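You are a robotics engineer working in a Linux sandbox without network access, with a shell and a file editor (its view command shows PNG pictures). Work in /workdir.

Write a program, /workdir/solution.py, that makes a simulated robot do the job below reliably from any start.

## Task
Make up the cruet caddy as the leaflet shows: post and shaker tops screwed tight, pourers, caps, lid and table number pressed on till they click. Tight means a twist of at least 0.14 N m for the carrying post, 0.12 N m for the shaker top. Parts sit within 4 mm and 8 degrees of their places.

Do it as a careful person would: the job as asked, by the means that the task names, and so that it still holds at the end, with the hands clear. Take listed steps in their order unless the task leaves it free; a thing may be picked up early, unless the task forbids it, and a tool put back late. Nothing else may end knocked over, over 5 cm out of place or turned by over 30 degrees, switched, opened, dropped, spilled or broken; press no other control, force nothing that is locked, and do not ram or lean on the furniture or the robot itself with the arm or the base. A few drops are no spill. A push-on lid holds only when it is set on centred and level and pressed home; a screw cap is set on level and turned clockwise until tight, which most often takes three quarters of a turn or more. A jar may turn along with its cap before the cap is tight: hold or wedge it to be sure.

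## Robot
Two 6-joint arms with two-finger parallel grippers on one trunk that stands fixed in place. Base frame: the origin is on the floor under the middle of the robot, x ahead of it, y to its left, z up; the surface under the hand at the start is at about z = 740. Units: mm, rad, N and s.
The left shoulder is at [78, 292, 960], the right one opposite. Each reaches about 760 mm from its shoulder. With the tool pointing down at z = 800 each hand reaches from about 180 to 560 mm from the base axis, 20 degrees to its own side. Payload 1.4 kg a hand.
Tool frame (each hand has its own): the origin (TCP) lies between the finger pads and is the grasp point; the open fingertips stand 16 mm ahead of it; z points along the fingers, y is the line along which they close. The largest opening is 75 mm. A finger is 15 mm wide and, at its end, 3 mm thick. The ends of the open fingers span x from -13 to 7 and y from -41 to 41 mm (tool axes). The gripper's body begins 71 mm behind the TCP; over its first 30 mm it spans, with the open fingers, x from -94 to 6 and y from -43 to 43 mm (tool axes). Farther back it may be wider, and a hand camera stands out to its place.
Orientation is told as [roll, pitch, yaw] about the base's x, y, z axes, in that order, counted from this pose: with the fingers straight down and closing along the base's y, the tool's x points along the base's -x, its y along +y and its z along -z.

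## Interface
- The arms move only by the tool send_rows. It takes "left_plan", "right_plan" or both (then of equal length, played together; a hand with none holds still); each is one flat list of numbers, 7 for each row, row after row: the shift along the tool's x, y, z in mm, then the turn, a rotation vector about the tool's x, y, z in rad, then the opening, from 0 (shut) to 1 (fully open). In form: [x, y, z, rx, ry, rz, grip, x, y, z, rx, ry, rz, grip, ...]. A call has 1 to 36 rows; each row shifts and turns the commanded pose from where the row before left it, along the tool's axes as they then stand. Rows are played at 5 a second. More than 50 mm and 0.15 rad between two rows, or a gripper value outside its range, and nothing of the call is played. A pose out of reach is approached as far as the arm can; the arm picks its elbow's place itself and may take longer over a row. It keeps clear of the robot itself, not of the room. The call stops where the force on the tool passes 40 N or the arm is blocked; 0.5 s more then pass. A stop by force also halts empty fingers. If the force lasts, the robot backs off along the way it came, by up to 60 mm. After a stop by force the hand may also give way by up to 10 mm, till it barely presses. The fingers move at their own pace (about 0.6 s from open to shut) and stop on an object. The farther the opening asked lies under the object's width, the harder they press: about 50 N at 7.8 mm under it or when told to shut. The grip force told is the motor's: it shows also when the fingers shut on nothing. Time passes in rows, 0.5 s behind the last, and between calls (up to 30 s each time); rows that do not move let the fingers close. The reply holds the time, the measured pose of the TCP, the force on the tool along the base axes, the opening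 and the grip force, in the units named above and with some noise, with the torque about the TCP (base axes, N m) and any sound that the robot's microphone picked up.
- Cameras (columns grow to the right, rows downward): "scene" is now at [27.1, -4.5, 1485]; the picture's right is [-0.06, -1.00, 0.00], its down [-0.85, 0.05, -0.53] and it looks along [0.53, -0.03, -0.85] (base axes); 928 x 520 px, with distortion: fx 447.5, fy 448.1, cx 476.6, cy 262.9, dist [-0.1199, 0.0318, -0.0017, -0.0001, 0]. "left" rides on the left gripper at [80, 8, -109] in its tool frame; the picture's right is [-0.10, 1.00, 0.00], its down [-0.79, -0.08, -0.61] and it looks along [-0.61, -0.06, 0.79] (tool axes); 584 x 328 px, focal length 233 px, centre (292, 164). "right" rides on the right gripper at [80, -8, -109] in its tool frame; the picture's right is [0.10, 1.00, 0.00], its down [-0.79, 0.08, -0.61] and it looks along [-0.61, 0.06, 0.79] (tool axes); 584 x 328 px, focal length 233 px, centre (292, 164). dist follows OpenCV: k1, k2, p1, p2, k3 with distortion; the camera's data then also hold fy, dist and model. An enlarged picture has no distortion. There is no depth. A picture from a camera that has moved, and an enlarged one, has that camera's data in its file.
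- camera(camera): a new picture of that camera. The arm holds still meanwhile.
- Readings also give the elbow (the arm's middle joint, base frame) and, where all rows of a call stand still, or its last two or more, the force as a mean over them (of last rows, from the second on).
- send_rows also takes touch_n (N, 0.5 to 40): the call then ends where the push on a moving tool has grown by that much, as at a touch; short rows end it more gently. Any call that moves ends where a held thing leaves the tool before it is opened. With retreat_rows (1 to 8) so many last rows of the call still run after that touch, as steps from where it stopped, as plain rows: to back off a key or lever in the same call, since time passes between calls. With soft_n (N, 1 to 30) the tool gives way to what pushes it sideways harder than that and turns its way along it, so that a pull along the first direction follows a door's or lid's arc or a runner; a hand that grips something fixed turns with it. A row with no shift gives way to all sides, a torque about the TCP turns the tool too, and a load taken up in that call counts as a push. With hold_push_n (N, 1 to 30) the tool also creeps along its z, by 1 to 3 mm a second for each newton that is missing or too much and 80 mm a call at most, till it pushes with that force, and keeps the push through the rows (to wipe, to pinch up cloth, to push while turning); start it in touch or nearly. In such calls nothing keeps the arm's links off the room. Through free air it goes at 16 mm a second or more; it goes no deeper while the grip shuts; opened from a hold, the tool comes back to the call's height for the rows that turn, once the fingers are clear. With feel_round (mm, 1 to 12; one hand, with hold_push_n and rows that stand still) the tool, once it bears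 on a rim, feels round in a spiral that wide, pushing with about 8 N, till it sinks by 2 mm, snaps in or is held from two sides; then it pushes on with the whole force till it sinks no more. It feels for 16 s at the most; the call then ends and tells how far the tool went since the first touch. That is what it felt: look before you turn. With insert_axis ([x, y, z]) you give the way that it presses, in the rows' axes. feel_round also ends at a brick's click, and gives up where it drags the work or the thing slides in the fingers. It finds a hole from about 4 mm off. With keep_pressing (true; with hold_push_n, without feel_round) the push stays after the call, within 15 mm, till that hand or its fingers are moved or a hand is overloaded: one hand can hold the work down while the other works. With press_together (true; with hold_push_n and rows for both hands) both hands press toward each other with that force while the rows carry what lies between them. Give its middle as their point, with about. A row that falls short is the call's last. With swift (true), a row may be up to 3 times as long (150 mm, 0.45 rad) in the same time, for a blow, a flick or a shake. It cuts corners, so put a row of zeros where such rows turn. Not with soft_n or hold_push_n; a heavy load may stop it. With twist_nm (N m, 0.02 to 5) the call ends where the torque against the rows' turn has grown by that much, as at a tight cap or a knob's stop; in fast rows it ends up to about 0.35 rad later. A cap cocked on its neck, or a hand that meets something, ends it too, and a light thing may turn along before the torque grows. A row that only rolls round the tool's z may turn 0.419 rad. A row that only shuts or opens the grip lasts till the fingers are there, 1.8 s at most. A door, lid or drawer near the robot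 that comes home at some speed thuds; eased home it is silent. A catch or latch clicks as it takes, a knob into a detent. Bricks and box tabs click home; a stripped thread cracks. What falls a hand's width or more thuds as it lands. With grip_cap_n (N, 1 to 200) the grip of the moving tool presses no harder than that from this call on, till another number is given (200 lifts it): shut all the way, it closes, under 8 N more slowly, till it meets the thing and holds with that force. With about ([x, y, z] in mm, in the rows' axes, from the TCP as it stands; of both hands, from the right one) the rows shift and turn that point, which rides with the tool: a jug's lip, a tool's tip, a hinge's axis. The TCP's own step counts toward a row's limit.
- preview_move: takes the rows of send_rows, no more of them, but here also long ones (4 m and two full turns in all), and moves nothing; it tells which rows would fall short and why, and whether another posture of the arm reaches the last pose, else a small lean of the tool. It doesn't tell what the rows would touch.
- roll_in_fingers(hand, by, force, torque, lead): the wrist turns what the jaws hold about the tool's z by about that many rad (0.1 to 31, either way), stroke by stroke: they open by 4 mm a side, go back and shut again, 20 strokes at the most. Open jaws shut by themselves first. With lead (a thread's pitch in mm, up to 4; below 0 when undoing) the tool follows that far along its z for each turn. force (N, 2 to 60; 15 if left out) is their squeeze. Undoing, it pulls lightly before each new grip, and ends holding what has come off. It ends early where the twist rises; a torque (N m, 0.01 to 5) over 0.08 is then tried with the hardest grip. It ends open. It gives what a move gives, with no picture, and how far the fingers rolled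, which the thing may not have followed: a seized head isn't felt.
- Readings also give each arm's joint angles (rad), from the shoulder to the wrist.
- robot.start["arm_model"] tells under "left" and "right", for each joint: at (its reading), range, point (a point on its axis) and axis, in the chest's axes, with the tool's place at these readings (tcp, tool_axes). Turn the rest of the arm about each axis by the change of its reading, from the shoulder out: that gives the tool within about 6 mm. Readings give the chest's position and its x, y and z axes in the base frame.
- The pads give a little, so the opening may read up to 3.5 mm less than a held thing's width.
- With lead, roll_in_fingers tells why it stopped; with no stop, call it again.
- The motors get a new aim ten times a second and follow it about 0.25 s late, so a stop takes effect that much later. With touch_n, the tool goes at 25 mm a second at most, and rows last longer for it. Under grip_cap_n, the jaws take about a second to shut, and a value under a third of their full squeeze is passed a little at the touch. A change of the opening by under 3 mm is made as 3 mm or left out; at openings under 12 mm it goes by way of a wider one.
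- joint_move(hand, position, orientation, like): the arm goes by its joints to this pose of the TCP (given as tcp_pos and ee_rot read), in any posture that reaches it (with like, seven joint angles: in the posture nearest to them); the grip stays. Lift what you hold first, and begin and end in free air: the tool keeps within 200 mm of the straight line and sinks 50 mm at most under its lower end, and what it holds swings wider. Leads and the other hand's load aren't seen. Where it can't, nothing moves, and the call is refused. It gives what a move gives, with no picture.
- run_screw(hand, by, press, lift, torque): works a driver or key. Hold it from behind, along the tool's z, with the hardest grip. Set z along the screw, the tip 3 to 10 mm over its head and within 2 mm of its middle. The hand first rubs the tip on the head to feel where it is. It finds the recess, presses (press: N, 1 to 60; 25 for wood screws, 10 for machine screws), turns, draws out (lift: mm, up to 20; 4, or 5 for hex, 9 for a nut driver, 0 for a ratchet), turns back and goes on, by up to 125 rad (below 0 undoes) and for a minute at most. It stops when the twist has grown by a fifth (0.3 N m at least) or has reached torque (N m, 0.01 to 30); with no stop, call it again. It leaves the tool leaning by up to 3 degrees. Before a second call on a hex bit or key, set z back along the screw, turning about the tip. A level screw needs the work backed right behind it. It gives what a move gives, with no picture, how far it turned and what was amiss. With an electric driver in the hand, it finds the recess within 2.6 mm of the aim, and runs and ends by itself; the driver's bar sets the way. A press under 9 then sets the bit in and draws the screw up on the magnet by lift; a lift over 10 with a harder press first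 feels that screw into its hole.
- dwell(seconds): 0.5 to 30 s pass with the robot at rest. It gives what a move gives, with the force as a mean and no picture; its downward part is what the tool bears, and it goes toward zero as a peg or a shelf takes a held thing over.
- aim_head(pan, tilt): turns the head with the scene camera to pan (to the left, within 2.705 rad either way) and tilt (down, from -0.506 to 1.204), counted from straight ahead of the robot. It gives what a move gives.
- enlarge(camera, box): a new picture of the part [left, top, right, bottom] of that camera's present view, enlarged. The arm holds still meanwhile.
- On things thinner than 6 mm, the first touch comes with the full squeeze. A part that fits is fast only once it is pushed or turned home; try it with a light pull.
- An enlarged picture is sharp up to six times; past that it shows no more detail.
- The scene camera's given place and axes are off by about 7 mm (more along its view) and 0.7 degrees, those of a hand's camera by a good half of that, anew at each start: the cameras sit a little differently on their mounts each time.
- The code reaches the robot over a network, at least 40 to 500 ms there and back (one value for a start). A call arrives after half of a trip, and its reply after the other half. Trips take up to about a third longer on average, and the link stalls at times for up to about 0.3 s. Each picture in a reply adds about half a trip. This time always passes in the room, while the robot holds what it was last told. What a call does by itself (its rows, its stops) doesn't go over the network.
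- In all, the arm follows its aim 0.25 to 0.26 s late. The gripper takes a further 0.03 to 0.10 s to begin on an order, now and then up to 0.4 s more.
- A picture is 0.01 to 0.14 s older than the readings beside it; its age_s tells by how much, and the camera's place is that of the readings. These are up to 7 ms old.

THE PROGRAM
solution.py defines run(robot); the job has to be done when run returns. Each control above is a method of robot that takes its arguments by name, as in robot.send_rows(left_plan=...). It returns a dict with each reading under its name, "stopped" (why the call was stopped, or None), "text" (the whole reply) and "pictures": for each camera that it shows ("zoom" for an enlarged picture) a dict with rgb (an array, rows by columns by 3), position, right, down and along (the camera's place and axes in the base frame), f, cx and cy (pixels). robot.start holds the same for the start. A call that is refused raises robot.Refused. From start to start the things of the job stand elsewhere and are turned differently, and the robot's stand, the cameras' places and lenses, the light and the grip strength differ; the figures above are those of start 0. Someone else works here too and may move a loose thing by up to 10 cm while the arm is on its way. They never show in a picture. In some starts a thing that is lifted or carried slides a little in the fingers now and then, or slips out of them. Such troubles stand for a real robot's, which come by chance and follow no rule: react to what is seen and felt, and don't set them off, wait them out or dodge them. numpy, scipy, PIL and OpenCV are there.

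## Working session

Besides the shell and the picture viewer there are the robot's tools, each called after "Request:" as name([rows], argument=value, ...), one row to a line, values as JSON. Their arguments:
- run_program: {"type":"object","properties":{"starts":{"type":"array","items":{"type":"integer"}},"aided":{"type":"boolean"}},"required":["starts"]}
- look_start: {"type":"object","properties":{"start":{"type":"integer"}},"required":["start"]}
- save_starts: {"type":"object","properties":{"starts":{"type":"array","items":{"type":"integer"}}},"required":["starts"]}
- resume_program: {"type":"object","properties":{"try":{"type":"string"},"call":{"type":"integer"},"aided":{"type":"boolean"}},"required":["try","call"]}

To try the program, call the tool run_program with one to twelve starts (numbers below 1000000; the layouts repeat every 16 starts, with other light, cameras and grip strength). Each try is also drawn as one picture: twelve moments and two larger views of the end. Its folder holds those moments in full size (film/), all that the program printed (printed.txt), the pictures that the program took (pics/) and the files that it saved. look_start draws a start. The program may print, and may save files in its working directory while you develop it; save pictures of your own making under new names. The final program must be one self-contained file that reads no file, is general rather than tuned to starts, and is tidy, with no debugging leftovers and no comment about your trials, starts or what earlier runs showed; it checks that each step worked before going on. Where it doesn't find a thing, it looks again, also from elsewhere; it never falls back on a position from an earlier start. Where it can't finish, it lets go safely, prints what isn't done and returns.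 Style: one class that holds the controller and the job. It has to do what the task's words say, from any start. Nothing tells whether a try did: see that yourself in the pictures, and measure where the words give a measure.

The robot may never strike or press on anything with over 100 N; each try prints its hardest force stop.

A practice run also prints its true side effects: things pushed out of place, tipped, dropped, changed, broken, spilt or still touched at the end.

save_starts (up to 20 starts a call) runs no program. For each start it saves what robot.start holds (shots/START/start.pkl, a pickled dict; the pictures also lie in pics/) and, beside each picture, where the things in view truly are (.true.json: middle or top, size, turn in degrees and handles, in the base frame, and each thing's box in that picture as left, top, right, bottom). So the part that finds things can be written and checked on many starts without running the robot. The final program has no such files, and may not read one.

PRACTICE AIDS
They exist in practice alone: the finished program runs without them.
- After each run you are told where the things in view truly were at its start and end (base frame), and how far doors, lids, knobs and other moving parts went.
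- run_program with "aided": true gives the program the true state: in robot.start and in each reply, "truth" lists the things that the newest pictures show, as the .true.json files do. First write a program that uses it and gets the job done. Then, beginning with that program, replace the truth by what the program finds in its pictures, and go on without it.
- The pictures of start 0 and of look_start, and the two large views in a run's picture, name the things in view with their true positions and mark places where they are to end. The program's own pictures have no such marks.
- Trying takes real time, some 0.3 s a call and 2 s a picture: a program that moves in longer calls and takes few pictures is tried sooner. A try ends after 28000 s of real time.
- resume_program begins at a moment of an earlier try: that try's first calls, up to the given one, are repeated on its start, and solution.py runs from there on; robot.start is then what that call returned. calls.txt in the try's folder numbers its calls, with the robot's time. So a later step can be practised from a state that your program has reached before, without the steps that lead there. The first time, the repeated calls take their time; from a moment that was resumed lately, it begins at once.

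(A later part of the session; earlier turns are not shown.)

```bash
cd /workdir && ls && wc -l src/*.py *.py
```

```text
__pycache__
cal1.py
cal2.py
dev.py
feas.py
kin0.py
lay.py
lib.py
mont.py
pics
rect.py
rect2.py
rect3.py
runs
shots
solution.py
src
start0
tmp
   83 src/a_head.py
   53 src/b_shapes.py
   41 src/b_table.py
  210 src/c_vision.py
  162 src/d_arm.py
   60 src/e_grasp.py
   88 src/f_plan.py
   39 cal1.py
   27 cal2.py
   22 dev.py
   17 feas.py
   23 kin0.py
   25 lay.py
   63 lib.py
   10 mont.py
   11 rect.py
   21 rect2.py
   26 rect3.py
   29 solution.py
 1010 total
```

```bash
cd /workdir && cat src/a_head.py src/b_shapes.py src/b_table.py
```

```text
"""Makes up the cruet caddy in the order of its leaflet, with two soft arms and three cameras."""
from types import SimpleNamespace as Record

import cv2
import numpy as np
from scipy.ndimage import gaussian_filter1d, maximum_filter
from scipy.spatial import ConvexHull
from scipy.spatial.transform import Rotation

# ---------------------------------------------------------------------------------------------
# Poses: 4 x 4 matrices, in mm and rad. Most functions also take stacks of them.
# ---------------------------------------------------------------------------------------------
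TABLE = 740.0
X, Y, Z = np.eye(3)
DEG = np.pi / 180
DOWN = np.diag([-1.0, 1.0, -1.0, 1.0])


def unit(v):
    return v / np.maximum(np.linalg.norm(v, axis=-1, keepdims=True), 1e-9)


def shift(v):
    v = np.asarray(v, float)
    pose = np.broadcast_to(np.eye(4), v.shape[:-1] + (4, 4)).copy()
    pose[..., :3, 3] = v
    return pose


def turn(axis, angle=1.0):
    v = np.asarray(axis, float) * np.asarray(angle, float)[..., None]
    pose = shift(np.zeros(v.shape))
    pose[..., :3, :3] = Rotation.from_rotvec(v.reshape(-1, 3)).as_matrix().reshape(v.shape + (3,))
    return pose


def inverse(pose):
    back = pose.copy()
    back[..., :3, :3] = np.swapaxes(pose[..., :3, :3], -1, -2)
    back[..., :3, 3] = -np.einsum("...ji,...j->...i", pose[..., :3, :3], pose[..., :3, 3])
    return back


def carry(pose, points):
    """Points of a pose's own frame, told in the outer frame."""
    points = np.asarray(points, float)
    moved = points @ np.swapaxes(pose[..., :3, :3], -1, -2)
    return moved + (pose[..., None, :3, 3] if points.ndim > 1 else pose[..., :3, 3])


def nudged(pose, step):
    """The pose shifted by step[:3] and turned about its own origin by step[3:], in outer axes."""
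    moved = turn(step[..., 3:]) @ pose
    moved[..., :3, 3] = pose[..., :3, 3] + step[..., :3]
    return moved


def step_between(start, end):
    """The step for which nudged(start, step) is end."""
    spin = end[..., :3, :3] @ np.swapaxes(start[..., :3, :3], -1, -2)
    spin = Rotation.from_matrix(spin.reshape(-1, 3, 3)).as_rotvec().reshape(spin.shape[:-1])
    return np.concatenate([end[..., :3, 3] - start[..., :3, 3], spin], -1)


def angle_between(a, b):
    return np.arccos(np.clip(np.sum(unit(a) * unit(b), -1), -1, 1))


def heading(v):
    return np.arctan2(v[..., 1], v[..., 0])


def wrapped(angle, period=2 * np.pi):
    return (angle + period / 2) % period - period / 2


def spread(shifts, turns, axes=np.eye(4)):
    """Covariance of a step, from its deviations in mm and degrees along the given axes."""
    sigma = np.concatenate([np.broadcast_to(shifts, 3), np.broadcast_to(turns, 3) * DEG])
    frame = np.kron(np.eye(2), axes[:3, :3])
    return frame @ np.diag(sigma ** 2) @ frame.T


# ---------------------------------------------------------------------------------------------
# The parts. Each has its origin in the middle of its underside and z up, as it stands at the end.
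# ---------------------------------------------------------------------------------------------
def box_corners(low, high):
    return np.array([(x, y, z) for x in (low[0], high[0]) for y in (low[1], high[1])
                     for z in (low[2], high[2])], float)


def box_lines(low, high):
    corners = box_corners(low, high)
    return [(corners[i], corners[i | bit]) for i in range(8) for bit in (1, 2, 4) if not i & bit]


def level_frame(x, y, z, length, width):
    lines = box_lines((x - length / 2, y - width / 2, z), (x + length / 2, y + width / 2, z + 1))
    return [(start, end) for start, end in lines if start[2] == end[2] == z]


def centred_box(length, width, height):
    return (-length / 2, -width / 2, 0), (length / 2, width / 2, height)


def make_shape(profile=(), creases=(), boxes=(), hulls=(), rings=(), lines=(), colour=None, spots=None):
    """A profile of (radius, height) turned about z, boxes and convex hulls, and the edges that show.

    Creases are circles round z, rings level circles elsewhere; spots are points that show the colour.
    """
    profile = np.array(profile, float).reshape(-1, 2)
    solids = [box_corners(*box) for box in boxes] + [np.array(hull, float) for hull in hulls]
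    rim = np.concatenate(solids + [np.c_[profile[:, :1] * way[:2], profile[:, 1]] for way in (X, -X, Y, -Y)])
    middle = (rim.min(0) + rim.max(0)) / 2
    return Record(
        cones=np.hstack([profile[:-1], profile[1:]]), boxes=np.array(boxes, float),
        hulls=[np.unique(ConvexHull(solid).equations.round(6), axis=0) for solid in solids],
        rings=[(0, 0, z, radius) for radius, z in creases] + list(rings),
        lines=[np.array(line, float) for line in lines], colour=colour, spots=spots, rim=rim,
        middle=middle, radius=np.linalg.norm(rim - middle, axis=1).max(), height=rim[:, 2].max())


def turned_shape(profile, creases, colour, coloured, **more):
    """A turned part; creases are indices of its profile, coloured is (radius, from, to)."""
    radius, low, high = coloured
    spots = [(radius * np.cos(2.4 * i), radius * np.sin(2.4 * i), z) for i, z in enumerate(np.linspace(low, high, 24))]
    return make_shape(profile, [profile[i] for i in creases], colour=colour, spots=np.array(spots), **more)


def box_shape(size, colour, lines=(), coloured=None, **more):
    box = centred_box(*size)
    low, high = np.array(coloured or box, float)
    spots = low + (high - low) * (0.1 + 0.8 * (np.outer(np.arange(48) + 0.5, [1 / 48, 0.618, 0.755]) % 1))
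    return make_shape(boxes=[box], lines=box_lines(*box) + list(lines), colour=colour, spots=spots, **more)


BLOCK_TOP = 30.0
CRUET = [(0, 0), (22.5, 0), (24, 2), (24, 66), (22.5, 76), (17.5, 86), (12.5, 92), (11, 96), (11, 108),
         (12, 109), (12, 111), (11, 112), (7.7, 112), (7.7, 98), (0, 98)]
SHAKER = [(0, 0), (16.5, 0), (18, 1.5), (18, 46), (16.5, 49), (14, 50), (14, 60), (13.2, 62), (11.3, 62),
          (11.3, 58), (0, 58)]
SHAPES = {
    "block": box_shape((240, 164, BLOCK_TOP), "wood",
                       level_frame(-58.4, 61, BLOCK_TOP, 88, 24.6) + level_frame(57.6, 61, BLOCK_TOP, 92, 6),
                       rings=[(-75, 8, BLOCK_TOP, 25.6), (75, 8, BLOCK_TOP, 25.6), (-75, -54, BLOCK_TOP, 19.2),
                              (75, -54, BLOCK_TOP, 19.2), (0, -54, BLOCK_TOP, 17.2)]),
    "stand": box_shape((160, 80, 20), "white", rings=[(-50, 0, 20, 8.2), (0, 0, 20, 8.2), (55, 0, 20, 13.7)]),
    "holder": box_shape((100, 48, 22), "wood"),
    "leaflet": box_shape((430, 6, 320), "white"),
    "menu": box_shape((89, 4, 125), "red", [((-44.5, y, 99), (44.5, y, 99)) for y in (-2, 2)],
                      ((-44.5, -2, 99), (44.5, 2, 125))),
    "napkins": box_shape((85, 22, 85), "white"),
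    "oil": turned_shape(CRUET, (1, 10, 12), "green", (14, 10, 80)),
    "vinegar": turned_shape(CRUET, (1, 10, 12), "red", (14, 10, 80)),
    "salt": turned_shape(SHAKER, (1, 7, 8), "white", (11, 5, 50)),
    "pepper": turned_shape(SHAKER, (1, 7, 8), "black", (11, 5, 50)),
    "pot": turned_shape([(0, 0), (14.5, 0), (16, 1.5), (16, 43), (13, 45), (13, 53), (10.5, 53), (10, 68), (0, 68)],
                        (1, 6), "yellow", (10, 5, 38)),
    "lid": turned_shape([(0, 0), (16, 0), (16, 29.5), (14.5, 31), (0, 31)], (1, 2), "blue", (10, 5, 27)),
    "top": turned_shape([(0, 0), (17.3, 0), (17.3, 12), (15.7, 16), (8, 17.6), (0, 18)], (1, 3), "steel", (8, 14, 17)),
    "number": turned_shape([(0, 0), (16, 0), (16, 22), (13, 25), (0, 25)], (1, 2, 3), "white", (9, 15, 24)),
    "post": turned_shape([(0, 0), (12.5, 0), (12.5, 13), (6, 14), (6, 108), (12, 108), (14, 110), (14, 133), (11, 138),
                          (4, 138), (4, 148), (0, 148)], (1, 2, 6, 8), "wood", (8, 112, 134)),
    "pourer": turned_shape([(0, 0), (6.5, 0), (7.5, 1.5), (7.5, 11), (11.3, 11), (11.3, 20.5), (10, 22), (4.4, 22),
                            (3.2, 32), (2.8, 51), (0, 51)], (1, 4, 5, 9), "wood", (4, 1, 9)),
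    "cap": turned_shape([(0, 0), (6.8, 0), (6.8, 16), (5, 18), (0, 18)], (1, 2, 3), "black", (4, 3, 15)),
}

# Where a turned part is gripped: its width there, how far behind the fingertips, and at which heights.
GRIPS = {
    "oil": (48, 14, (60, 50)), "vinegar": (48, 14, (60, 50)), "salt": (36, 10, (39, 34)), "pepper": (36, 10, (39, 34)),
    "pot": (32, 10, (37, 33)), "lid": (32, 10, (18, 22)), "top": (35, 7, (9.5, 12)), "number": (32, 9, (13, 16)),
    "post": (28, 13, (123,)), "pourer": (23, 7, (16,)), "cap": (14, 7, (9,)),
    "menu": (4, 14, (108, 90)), "napkins": (22, 14, (70, 58)),
}
```

```bash
cd /workdir && cat src/c_vision.py
```

```text
# ---------------------------------------------------------------------------------------------
# Seeing: the outline of a known shape is laid over a picture and moved till it meets the edges.
# ---------------------------------------------------------------------------------------------
def project(view, points):
    """Pixels and depths of points in a view, whose pose has the axes right, down and along."""
    local = carry(inverse(view.pose), points)
    depth = np.maximum(local[..., 2], 1.0)
    return local[..., :2] / depth[..., None] * view.f + view.centre, depth


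def in_frame(view, pixels, border=3):
    return np.all((pixels >= border) & (pixels < view.size - 1 - border), -1)


def on_level(view, pixels, height):
    """Where the rays through these pixels meet a level plane."""
    flat = (np.asarray(pixels, float) - view.centre) / view.f
    rays = np.concatenate([flat, np.ones(flat.shape[:-1] + (1,))], -1) @ view.pose[:3, :3].T
    length = (height - view.pose[2, 3]) / np.minimum(rays[..., 2:], -1e-3)
    return view.pose[:3, 3] + rays * length


def outline(shape, eye, pitch):
    """Points on a shape's creases and limbs as seen from eye, and their directions."""
    points, tangents = [], []
    for x, y, z, radius in shape.rings:
        angle = np.linspace(0, 2 * np.pi, max(8, int(2 * np.pi * radius / pitch)), endpoint=False)
        radial = np.stack([np.cos(angle), np.sin(angle), 0 * angle], -1)
        points.append([x, y, z] + radius * radial)
        tangents.append(np.cross(Z, radial))
    lines = list(shape.lines)
    for r0, z0, r1, z1 in shape.cones[shape.cones[:, 3] > shape.cones[:, 1]]:
        cosine = (r0 + (r1 - r0) / (z1 - z0) * (eye[2] - z0)) / max(np.hypot(*eye[:2]), 1e-6)
        if abs(cosine) < 1:
            for angle in heading(eye) + np.arccos(cosine) * np.array([-1, 1]):
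                radial = np.array([np.cos(angle), np.sin(angle), 0])
                lines.append((r0 * radial + z0 * Z, r1 * radial + z1 * Z))
    for start, end in lines:
        count = max(1, int(np.linalg.norm(end - start) / pitch))
        points.append(start + np.outer((np.arange(count) + 0.5) / count, end - start))
        tangents.append(np.tile(unit(end - start), (count, 1)))
    return np.concatenate(points), np.concatenate(tangents)


def hidden_by(thing, points, eye, grow=0.0):
    """Which points the thing, made larger by grow, hides from the eye."""
    to_local = inverse(thing.pose)
    start = carry(to_local, points)
    way = unit(carry(to_local, eye) - start)
    hidden = np.zeros(len(points), bool)
    along = np.sum((thing.shape.middle - start) * way, -1)
    miss = np.linalg.norm(start + way * np.maximum(along, 0)[:, None] - thing.shape.middle, axis=-1)
    near = miss < thing.shape.radius + grow
    if not near.any():
        return hidden
    start, way, hit = start[near], way[near], np.zeros(near.sum(), bool)
    with np.errstate(divide="ignore", invalid="ignore"):
        for planes in thing.shape.hulls:
            rate = way @ planes[:, :3].T
            depth = -(start @ planes[:, :3].T + planes[:, 3] + 0.3 - grow) / rate
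            enter = np.where(rate < 0, depth, 0).max(-1)
            leave = np.where(rate >= 0, depth, 1e9).min(-1)
            hit |= leave > np.maximum(enter, 0)
        if len(thing.shape.cones):
            r0, z0, r1, z1 = thing.shape.cones.T
            (x, y, z), (dx, dy, dz) = start.T[..., None], way.T[..., None]
            slope = (r1 - r0) / np.where(z1 == z0, 1, z1 - z0)
            radius = r0 + slope * (z - z0) + np.sign(z1 - z0) * (grow - 0.2)
            a = dx ** 2 + dy ** 2 - (slope * dz) ** 2
            b = x * dx + y * dy - radius * slope * dz
            root = np.sqrt(b ** 2 - a * (x ** 2 + y ** 2 - radius ** 2))
            for t in ((-b - root) / a, (-b + root) / a):
                hit |= ((t > 0.7) & ((z + t * dz - z0) * (z + t * dz - z1) < 0)).any(-1)
            t = (z0 - z) / dz
            radius = np.hypot(x + t * dx, y + t * dy)
            hit |= ((z1 == z0) & (t > 0.7) & ((radius - r0) * (radius - r1) < 0)).any(-1)
    hidden[near] = hit
    return hidden


def in_sight(view, points, blockers):
    pixels, depth = project(view, points)
    seen = in_frame(view, pixels) & (depth > 20)
    for thing in blockers:
        if seen.any():
            seen[seen] = ~hidden_by(thing, points[seen], view.pose[:3, 3], 1.5)
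    return seen


def contour(view, thing, blockers=(), spacing=4.0):
    """The visible outline of a thing: points in its own frame, their pixels and pixel normals."""
    eye = view.pose[:3, 3]
    distance = np.linalg.norm(carry(thing.pose, thing.shape.middle) - eye)
    pitch = max(spacing * distance / view.f, thing.shape.radius / 40)
    local, tangents = outline(thing.shape, carry(inverse(thing.pose), eye), pitch)
    points = carry(thing.pose, local)
    seen = in_sight(view, points, [other for other in blockers if other.name != thing.name])
    seen[seen] = ~hidden_by(thing, points[seen], eye)
    pixels = project(view, points[seen])[0]
    along = unit(project(view, carry(thing.pose, (local + 0.1 * tangents)[seen]))[0] - pixels)
    return local[seen], pixels, along[:, ::-1] * [1, -1]


def edges_across(view, pixels, normals, reach):
    """Offsets and strengths (0 to 1) of the clearest edges along each normal."""
    offsets = np.arange(-reach - 3, reach + 3.1, 0.5)
    profile = 0
    for side in (-2.4, -1.2, 0, 1.2, 2.4):
        line = pixels + side * normals[:, ::-1] * [1, -1]
        grid = (line[:, None] + offsets[:, None] * normals[:, None] - 0.5).astype(np.float32)
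        profile = profile + cv2.remap(view.rgb, grid, None, cv2.INTER_LINEAR, borderMode=cv2.BORDER_REPLICATE) / 5
    slope = np.linalg.norm(2 * gaussian_filter1d(profile, 1.6, axis=1, order=1), axis=-1)[:, 5:-5]
    left, middle, right = slope[:, :-2], slope[:, 1:-1], slope[:, 2:]
    peaks = np.where((middle > left) & (middle >= right), middle, 0)
    place = offsets[6:-6] + 0.25 * (right - left) / np.maximum(2 * middle - left - right, 1e-6)
    best = np.argsort(-peaks, axis=1)[:, :5]
    strength = np.take_along_axis(peaks, best, 1) ** 2
    return np.take_along_axis(place, best, 1), strength / (strength + view.faint ** 2)


def fit(view, things, blockers=(), camera=None, reach=6.0):
    """Moves things, and the view if camera gives its spread, till the outlines meet the edges.

    Each thing moves within its own spread. Copies come back, with new poses and spreads, the
    length of their outline that was in sight (seen) and the share of it that was found (support).
    """
    view, things = changed(view), [changed(thing, seen=0, support=0.0) for thing in things]
    bodies = [view] + things
    priors = [spread(1e-3, 1e-4) if camera is None else camera] + [thing.spread for thing in things]
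    first = [body.pose for body in bodies]
    prior = np.zeros((6 * len(bodies), 6 * len(bodies)))
    for i, matrix in enumerate(priors):
        prior[6 * i:6 * i + 6, 6 * i:6 * i + 6] = np.linalg.inv(matrix + spread(1e-3, 1e-4))
    information = prior
    for span in (reach, max(reach / 2, 3), 3):
        found = []
        for i, thing in enumerate(things, 1):
            local, pixels, normals = contour(view, thing, [*things, *blockers])
            thing.seen, thing.support = len(local), 0.0
            if len(local) > 3:
                offsets, strengths = edges_across(view, pixels, normals, np.ceil(span))
                found.append((i, local, normals, offsets + np.sum(pixels * normals, -1)[:, None], strengths))
        for width in np.geomspace(span * 0.7, max(span * 0.25, 0.9), 4):
            now = np.concatenate([step_between(a, body.pose) for a, body in zip(first, bodies)])
            information, pull = prior.copy(), -prior @ now
            for i, local, normals, targets, strengths in found:
                points = carry(bodies[i].pose, local)
                pixels, depth = project(view, points)
                misses = targets - np.sum(pixels * normals, -1)[:, None]
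                votes = strengths * np.exp(-0.5 * (misses / width) ** 2)
                total = votes.sum(-1)
                miss = np.sum(votes * misses, -1) / (total + 1e-9)
                weight = total / (total + 0.3) / (4 * (0.5 * width) ** 2 + (0.6 * view.f / depth) ** 2)
                sideways = np.sum(normals * (pixels - view.centre), -1, keepdims=True) / view.f
                across = np.hstack([normals, -sideways]) @ view.pose[:3, :3].T * (view.f / depth)[:, None]
                slopes = np.hstack([-across, -np.cross(points - view.pose[:3, 3], across),
                                    across, np.cross(points - bodies[i].pose[:3, 3], across)])
                index = np.r_[0:6, 6 * i:6 * i + 6]
                information[np.ix_(index, index)] += slopes.T @ (slopes * weight[:, None])
                pull[index] += slopes.T @ (weight * miss)
                slack = np.hypot(1.0, 0.2 * view.f / depth)[:, None]
                bodies[i].support = float((strengths * np.exp(-0.5 * (misses / slack) ** 2)).max(-1).mean())
            for body, step in zip(bodies, np.linalg.solve(information, pull).reshape(-1, 6)):
                body.pose = nudged(body.pose, step)
    covariance = np.linalg.inv(information)
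    for i, body in enumerate(bodies):
        body.spread = covariance[6 * i:6 * i + 6, 6 * i:6 * i + 6]
    return view, things


def changed(record, **fields):
    return Record(**{**vars(record), **fields})


def edge_maps(view):
    """How clear an edge is near each pixel, for eight directions of its normal."""
    smooth = cv2.GaussianBlur(view.rgb, (0, 0), 0.9)
    gx, gy = cv2.Sobel(smooth, -1, 1, 0) / 8, cv2.Sobel(smooth, -1, 0, 1) / 8
    xx, xy, yy = (cv2.GaussianBlur(part.sum(-1), (0, 0), 0.8) for part in (gx * gx, gx * gy, gy * gy))
    energy = xx + yy + view.faint ** 2
    maps = []
    for angle in np.arange(8) * np.pi / 4:
        aligned = np.maximum(((xx - yy) * np.cos(angle) + 2 * xy * np.sin(angle)) / energy, 0)
        maps.append(cv2.GaussianBlur((aligned ** 2).astype(np.float32), (0, 0), 0.8))
    return maps


def mean_over(maps, layers, pixels, reach):
    """Mean of the maps' values at the pixels, for each shift of them up to reach."""
    total = np.zeros((2 * reach + 1, 2 * reach + 1), np.float32)
    height, width = maps[0].shape
    for layer, (u, v) in zip(layers, pixels.astype(int)):
        top, left = max(v - reach, 0), max(u - reach, 0)
        part = maps[layer][top:min(v + reach + 1, height), left:min(u + reach + 1, width)]
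        row, column = top - v + reach, left - u + reach
        total[row:row + part.shape[0], column:column + part.shape[1]] += part
    return total / max(len(pixels), 1)


def best_shifts(score, count):
    reach = len(score) // 2
    rows, columns = np.nonzero(score == maximum_filter(score, 7))
    order = np.argsort(-score[rows, columns])[:count]
    return [(float(score[rows[i], columns[i]]), np.array([columns[i], rows[i]]) - reach) for i in order]


def edge_layers(normals):
    return np.round(heading(normals) / (np.pi / 8)).astype(int) % 8
```

```bash
cd /workdir && cat src/d_arm.py src/e_grasp.py src/f_plan.py
```

```text
# ---------------------------------------------------------------------------------------------
# The arms: joint angles, how the true hand strays from its readings, and what it would touch.
# ---------------------------------------------------------------------------------------------
SIDES = {"left": 1, "right": -1}
LOWEST = np.array([-2.58, -1.3, 0.45, -1.53, 0.04, -2.05])
HIGHEST = np.array([2.58, 2.05, 3.05, 1.53, 3.10, 2.05])
FINGERTIP = 16.0
FULLY_OPEN = 75.0


def arm_base(side):
    return np.array([60.0, 300.0 * side, 960.0])


def posture(side, tool):
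    """Joint angles, axes and pivots for tool poses, and how far the joints are from their limits."""
    tool_x, tool_z = tool[..., :3, 0], tool[..., :3, 2]
    knuckle = tool[..., :3, 3] - 166.3 * tool_z - 44 * tool_x
    radial = unit((knuckle - arm_base(side)) * [1, 1, 0])
    across = np.cross(Z, radial)
    swing = np.arcsin(np.clip(np.sum(tool_z * across, -1), -1, 1))
    pitch = np.arctan2(np.sum(tool_z * radial, -1), -tool_z[..., 2])[..., None]
    hinge = np.cos(pitch) * radial + np.sin(pitch) * Z
    roll = np.arctan2(np.sum(np.cross(hinge, tool_x) * tool_z, -1), -np.sum(hinge * tool_x, -1))
    wrist = knuckle - 74 * (np.sin(pitch) * radial - np.cos(pitch) * Z)
    shoulder = arm_base(side) + 20 * radial
    out, up = np.sum((wrist - shoulder) * radial, -1), wrist[..., 2] - shoulder[..., 2]
    upper, fore = 264.0, np.hypot(245, 60)
    bend = np.arccos(np.clip((out ** 2 + up ** 2 - upper ** 2 - fore ** 2) / (2 * upper * fore), -1, 1))
    lean = np.arctan2(out, up) - np.arctan2(fore * np.sin(bend), upper + fore * np.cos(bend))
    bend = bend + np.arctan2(60, 245)
    elbow = shoulder + upper * (np.sin(lean)[..., None] * radial + np.cos(lean)[..., None] * Z)
    angles = np.stack([-heading(radial), lean, bend, np.pi - pitch[..., 0] - lean - bend, np.pi / 2 + swing, roll], -1)
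    return Record(angles=angles, margin=np.minimum(angles - LOWEST, HIGHEST - angles).min(-1), pitch=pitch,
                  axes=np.stack([Z + 0 * across, across, across, across, hinge, tool_z], -2),
                  pivots=np.stack([shoulder - 20 * radial, shoulder, elbow, wrist, knuckle, knuckle], -2))


STRAY_SIZES = np.r_[[2.5 * DEG] * 6, [12] * 3, [0.9 * DEG] * 3, [1.5] * 3, [0.4 * DEG] * 3, [0.8 * DEG] * 3]


def stray_slopes(side, tool):
    """The tool's step for each of an arm's errors: joint zeros, the base's pose, the tool's, and sag."""
    arm = posture(side, tool)
    tip = tool[..., None, :3, 3]
    joints = np.concatenate([np.cross(arm.axes, tip - arm.pivots), arm.axes], -1)
    own, outer = np.swapaxes(tool[..., :3, :3], -1, -2), np.broadcast_to(np.eye(3), tool.shape[:-2] + (3, 3))
    base_turns = np.concatenate([np.cross(outer, tip - arm_base(side)), outer], -1)
    load = np.cross(arm.axes, tip - 100 * own[..., 2:, :] - 44 * own[..., :1, :] - arm.pivots)[..., 2:] / 200
    rows = [joints, np.concatenate([outer, 0 * outer], -1), base_turns, np.concatenate([own, 0 * own], -1),
            np.concatenate([0 * own, own], -1), (joints * load)[..., 2:5, :]]
    return np.swapaxes(np.concatenate(rows, -2), -1, -2)


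def finger_section(z):
    """A finger's far edge, inner face and outer face at z, in the tool's frame with the jaws shut."""
    return (np.interp(z, (-57, -50, -35, 16), (-94, -82, -56, -6)), np.interp(z, (-55, 10), (3.5, 0)),
            np.interp(z, (-52, -12, 16), (26.5, 6.2, 2.5)))


def finger_balls():
    balls = []
    for z in (14.7, 11.5, 8, 3, -3, -10, -18, -27, -37, -48, -58):
        far, inner, outer = finger_section(z)
        radius = (outer - inner) / 2
        count = int(np.ceil((6.5 - far) / max(2 * radius, 5)))
        balls += [(x, inner + radius, z, radius) for x in np.linspace(far + radius, 6.5 - radius, count)]
    return np.array(balls)


FINGER_BALLS = finger_balls()
BODY_BALLS = np.array(
    [(x, y, -76, 14) for x in np.linspace(-81, -7, 4) for y in np.linspace(-33, 33, 4)]
    + [(-44, 0, z, 32) for z in (-105, -135, -165)] + [(-79, 0, -102, 19)]
    + [(x, 0, -124, 8) for x in range(-5, 70, 14)] + [(85, y, -122, 19) for y in (-8, 8)], float)


def hand_balls(opening):
    fingers = FINGER_BALLS + [0, opening / 2, 0, 0]
    return np.concatenate([fingers, fingers * [1, -1, 1, 1], BODY_BALLS])


def hand_shape(opening):
    """The fingers and the palm, as they stand in the way of a view."""
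    hulls = [[(x, way * (opening / 2 + y), z) for z in levels for far, *faces in [finger_section(z)]
              for x in (far, 6.5) for y in faces] for way in (-1, 1) for levels in ((16, -12), (-12, -52, -70))]
    return make_shape(hulls=hulls, boxes=[((-94, -46, -190), (7, 46, -62))])


def shape_balls(shape):
    """Balls that fill a shape."""
    balls = []
    for low, high in shape.boxes:
        radius = max((high - low).min() / 2, 3)
        steps = [np.linspace(a + min(radius, (b - a) / 2), b - min(radius, (b - a) / 2), int((b - a) / 18) + 1)
                 for a, b in zip(low, high)]
        balls += [(*point, radius) for point in np.stack(np.meshgrid(*steps), -1).reshape(-1, 3)]
    for r0, z0, r1, z1 in shape.cones[shape.cones[:, 3] > shape.cones[:, 1] + 3]:
        radius = max(r0, r1)
        inset = min(radius, (z1 - z0) / 2)
        balls += [(0, 0, z, radius) for z in np.linspace(z0 + inset, z1 - inset, int((z1 - z0) / 12) + 1)]
    return np.array(balls)


def distance_to(shape, points):
    """Distance from points, given in the shape's frame, to the shape."""
    offsets = [np.abs(points - (low + high) / 2) - (high - low) / 2 for low, high in shape.boxes]
    radial = np.hypot(points[:, 0], points[:, 1])
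    for r0, z0, r1, z1 in shape.cones[shape.cones[:, 3] > shape.cones[:, 1]]:
        offsets.append(np.stack([radial - max(r0, r1), np.abs(points[:, 2] - (z0 + z1) / 2) - (z1 - z0) / 2], -1))
    return np.min([np.linalg.norm(np.maximum(o, 0), axis=-1) + np.minimum(o.max(-1), 0) for o in offsets], 0)


def gap_to(things, centres, radii, enough=40.0):
    """For each set of balls, its gap to the nearest of the things, up to enough."""
    gaps = np.full(centres.shape[:-1], enough)
    radii = np.broadcast_to(radii, gaps.shape)
    low, high = centres.min(-2) - radii.max() - enough, centres.max(-2) + radii.max() + enough
    for thing in things:
        rim = carry(thing.pose, box_corners(thing.shape.rim.min(0), thing.shape.rim.max(0)))
        sets = np.flatnonzero(np.all((rim.max(0) > low) & (rim.min(0) < high), -1))
        outside = np.maximum(rim.min(0) - centres[sets], centres[sets] - rim.max(0)).max(-1)
        rows, columns = np.nonzero(outside < radii[sets] + enough)
        near = sets[rows], columns
        if len(rows):
            local = carry(inverse(thing.pose), centres[near])
            gaps[near] = np.minimum(gaps[near], distance_to(thing.shape, local) - radii[near])
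    return gaps.min(-1)


def arm_balls(side, tools, opening):
    """Centres and radii of balls that fill the hand, the wrist and the forearm at each tool pose."""
    balls, arm = hand_balls(opening), posture(side, tools)
    elbow, wrist, knuckle = arm.pivots[:, 2], arm.pivots[:, 3], arm.pivots[:, 4]
    links = [knuckle + 45 * arm.axes[:, 4], knuckle - 30 * arm.axes[:, 4]]
    links += [wrist + (elbow - wrist) * share for share in (0, 0.25, 0.5, 0.75, 1)]
    return (np.concatenate([carry(tools, balls[:, :3]), np.stack(links, 1)], 1),
            np.r_[balls[:, 3], 48, 35, 50, 55, 60, 60, 60])


def clearance(side, tools, opening, things):
    """The gap from an arm to the things and the table; the fingertips may come close to the table."""
    centres, radii = arm_balls(side, tools, opening)
    above_table = centres[..., 2] - radii - TABLE + np.where(radii < 4, 10, 0)
    return np.minimum(gap_to(things, centres, radii), above_table.min(-1))


def between(side, start, end, shares):
    """Tool poses on the way from start to end, swinging round the arm's base."""
    frames, poses = [], []
    for tool in (start, end):
        frames.append(heading(tool[:3, 3] - arm_base(side)))
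        poses.append(turn(Z, -frames[-1]) @ shift(-arm_base(side)) @ tool)
    local = nudged(poses[0], np.outer(shares, step_between(*poses)))
    return shift(arm_base(side)) @ turn(Z, frames[0] + shares * wrapped(frames[1] - frames[0])) @ local


def way_length(start, end):
    step = step_between(start, end)
    return np.linalg.norm(step[..., :3], axis=-1) + 150 * np.linalg.norm(step[..., 3:], axis=-1)


# ---------------------------------------------------------------------------------------------
# Grasps: tool poses in a part's own frame, each with a cost that says how little it is liked.
# ---------------------------------------------------------------------------------------------
SPINS = turn(Z, np.arange(36) * 10 * DEG)
NO_SPIN = np.eye(4)[None]


def is_turned(thing):
    return len(thing.shape.cones) > 0


def is_upright(thing):
    return thing.pose[2, 2] > 0.8


def leaning_tool(tilt):
    """The tool pointing down, then leant so that it points along x and its camera sinks."""
    return turn(Y, -tilt) @ DOWN


def standing_grasps(kind):
    _, depth, heights = GRIPS[kind]
    grasps, costs = [], []
    for rank, height in enumerate(heights):
        for tilt in (0, 10, 20, 30, 40, 48, 60, 75, -15, -30):
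            grasps.append(shift(height * Z) @ leaning_tool(tilt * DEG) @ shift((depth - FINGERTIP) * Z))
            costs.append((tilt / 35) ** 2 + 0.5 * rank)
    return np.array(grasps), np.array(costs)


def flat_grasps(kind):
    _, depth, heights = GRIPS[kind]
    grasps, costs = [], []
    for rank, height in enumerate(heights):
        for tilt in (0, 15, 30, 45, 60, 75, 88, -15, -30, -45, -60):
            for along in (0, -15, -30, 15, 30):
                if along * tilt <= 0 and (rank == 0 or abs(along) == 30 or tilt == 0):
                    grip = shift([along, 0, height]) @ leaning_tool(tilt * DEG) @ shift((depth - FINGERTIP) * Z)
                    grasps += [grip, turn(Z, np.pi) @ grip]
                    costs += [(tilt / 45) ** 2 + (along / 25) ** 2 + 0.5 * rank] * 2
    return np.array(grasps), np.array(costs)


def lying_grasps(thing, skews):
    """Grasps from above, with the fingertips just off the table and skewed to the part's axis."""
    middle = carry(thing.pose, GRIPS[thing.kind][2][0] * Z)
    rise = middle[2] - TABLE - (1.5 if thing.kind == "cap" else 3.5)
    grasps, costs = [], []
    for tilt in np.array([0, 10, 20, 30, 40, 46, 51, -10, -20, -28, -34]) * DEG:
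        down = np.array([np.sin(tilt), 0, np.cos(tilt)])
        corner = np.array([6.25 * np.clip(tilt / 0.5, -1, 1), 0, FINGERTIP])
        pinch = corner - (rise - (6.25 * abs(down[0]) - corner[0] * down[0])) * down
        for skew in skews:
            facing = turn(Z, heading(thing.pose[:3, 2]) + skew)
            grasps.append(inverse(thing.pose) @ shift(middle) @ facing @ leaning_tool(tilt) @ shift(-pinch))
            endwise = 0.3 if thing.kind == "cap" else 4.0
            costs.append((tilt / 0.7) ** 2 + 2 * np.sin(2 * skew) ** 2 + endwise * np.sin(skew) ** 2)
    return np.array(grasps), np.array(costs)


class CruetCaddy:
    # ---- Planning ---------------------------------------------------------------------------

    def others(self, *names):
        return [thing for thing in self.things.values() if thing.name not in names]

    def pose_costs(self, hand, tools, opening, obstacles, lifts):
        """How awkward each tool pose is, with the way straight up from it; infinite if it can't be had."""
        flat = tools.reshape(-1, 4, 4)
        costs = np.zeros(len(flat))
        for lift in lifts:
            live = np.flatnonzero(costs < np.inf)
            arm = posture(SIDES[hand], self.reading_for(hand, shift(lift * Z) @ flat[live]))
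            cramped = 5 * np.maximum(1 - arm.margin / 0.35, 0) ** 2 + 0.5 * (arm.angles[:, 4] - np.pi / 2) ** 2
            costs[live] = np.where(arm.margin < 0.02, np.inf, np.maximum(costs[live], cramped))
        gaps = np.full(len(flat), np.inf)
        for lift in lifts:
            live = np.flatnonzero((costs < np.inf) & (gaps > 1.5))
            if len(live):
                gap = clearance(SIDES[hand], shift(lift * Z) @ flat[live], opening, obstacles)
                gaps[live] = np.minimum(gaps[live], gap)
        costs += np.where(gaps < 1.5, np.inf, 10 * np.maximum(1 - gaps / 14, 0) ** 2)
        return costs.reshape(tools.shape[:-2])

    def grasp_costs(self, hand, thing, poses, grasps, play):
        """Costs, by grasp and pose of the thing, of holding it there and of opening by play."""
        tools = poses[None] @ grasps[:, None]
        rise = max(35.0, thing.shape.height - GRIPS[thing.kind][2][-1] + 25 if poses[0, 2, 2] > 0.8 else 0)
        return self.pose_costs(hand, tools, GRIPS[thing.kind][0] + play, self.others(thing.name), (0, rise / 2, rise))

    def grasp_choices(self, thing, exact):
        """The thing's grasps and their costs, and the poses that it can't be told from."""
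        if not is_turned(thing):
            return *flat_grasps(thing.kind), thing.pose[None]
        if is_upright(thing):
            return *standing_grasps(thing.kind), thing.pose @ SPINS
        return *lying_grasps(thing, np.arange(0, 360, 180 if exact else 15) * DEG), thing.pose[None]

    def best_move(self, thing, goals, exact=True, goal_costs=0.0):
        """The cheapest way to take the thing and to set it down at one of the goal poses."""
        grasps, own_costs, poses = self.grasp_choices(thing, exact)
        best = Record(cost=np.inf)
        for hand in SIDES:
            picks = self.grasp_costs(hand, thing, poses, grasps, 20)
            costs = own_costs + picks.min(1)
            usable = [i for i in np.argsort(costs)[:40 if exact else 6] if costs[i] < best.cost]
            if usable:
                totals = self.grasp_costs(hand, thing, goals, grasps[usable], 10) + costs[usable, None] + goal_costs
                row, goal = np.unravel_index(totals.argmin(), totals.shape)
                if totals[row, goal] < best.cost:
                    i = usable[row]
                    spin = inverse(thing.pose) @ poses[picks[i].argmin()]
                    best = Record(cost=totals[row, goal], hand=hand, grasp=spin @ grasps[i],
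                                  goal=goals[goal] @ inverse(spin), parts=(own_costs[i], picks[i].min()))
        return best

    def free_spots(self, thing):
        """Roomy places on the table that both arms can reach, the roomiest first."""
        spots = np.array([(x, y, TABLE + 10) for x in range(260, 521, 20) for y in range(-440, 441, 20)], float)
        room = gap_to(self.others(thing.name), spots[:, None], 0.0, 130.0)
        chosen = []
        for i in np.argsort(-room + 0.15 * np.abs(spots[:, 1]) + 0.1 * np.abs(spots[:, 0] - 340)):
            if room[i] > np.ptp(thing.shape.rim[:, 0]) / 2 + 35 and all(
                    np.linalg.norm(spots[i] - other) > 65 for other in chosen):
                chosen.append(spots[i])
        return chosen[:10]

    def best_stopover(self, thing, goals):
        """The cheapest move to a place on the table from which the thing can go on to a goal."""
        best = Record(cost=np.inf)
        middle = carry(thing.pose, thing.shape.middle)
        spins = SPINS if is_turned(thing) and is_upright(thing) else SPINS[::3]
        onward = {}
        for spot in self.free_spots(thing):
            stops = shift([*spot[:2], 0]) @ spins @ shift([*-middle[:2], 0]) @ thing.pose
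            grasps, own_costs, poses = self.grasp_choices(changed(thing, pose=stops[0]), True)
            costs = np.full(len(stops), np.inf)
            for hand in SIDES:
                if hand not in onward:
                    onward[hand] = own_costs + self.grasp_costs(hand, thing, goals, grasps, 10).min(1)
                usable = np.argsort(onward[hand])[:6]
                totals = self.grasp_costs(hand, thing, stops, grasps[usable], 20) + onward[hand][usable, None]
                costs = np.minimum(costs, totals.min(0) if len(poses) == 1 else totals.min())
            if costs.min() < best.cost:
                move = self.best_move(thing, stops, False, costs)
                best = move if move.cost < best.cost else best
        return best
```

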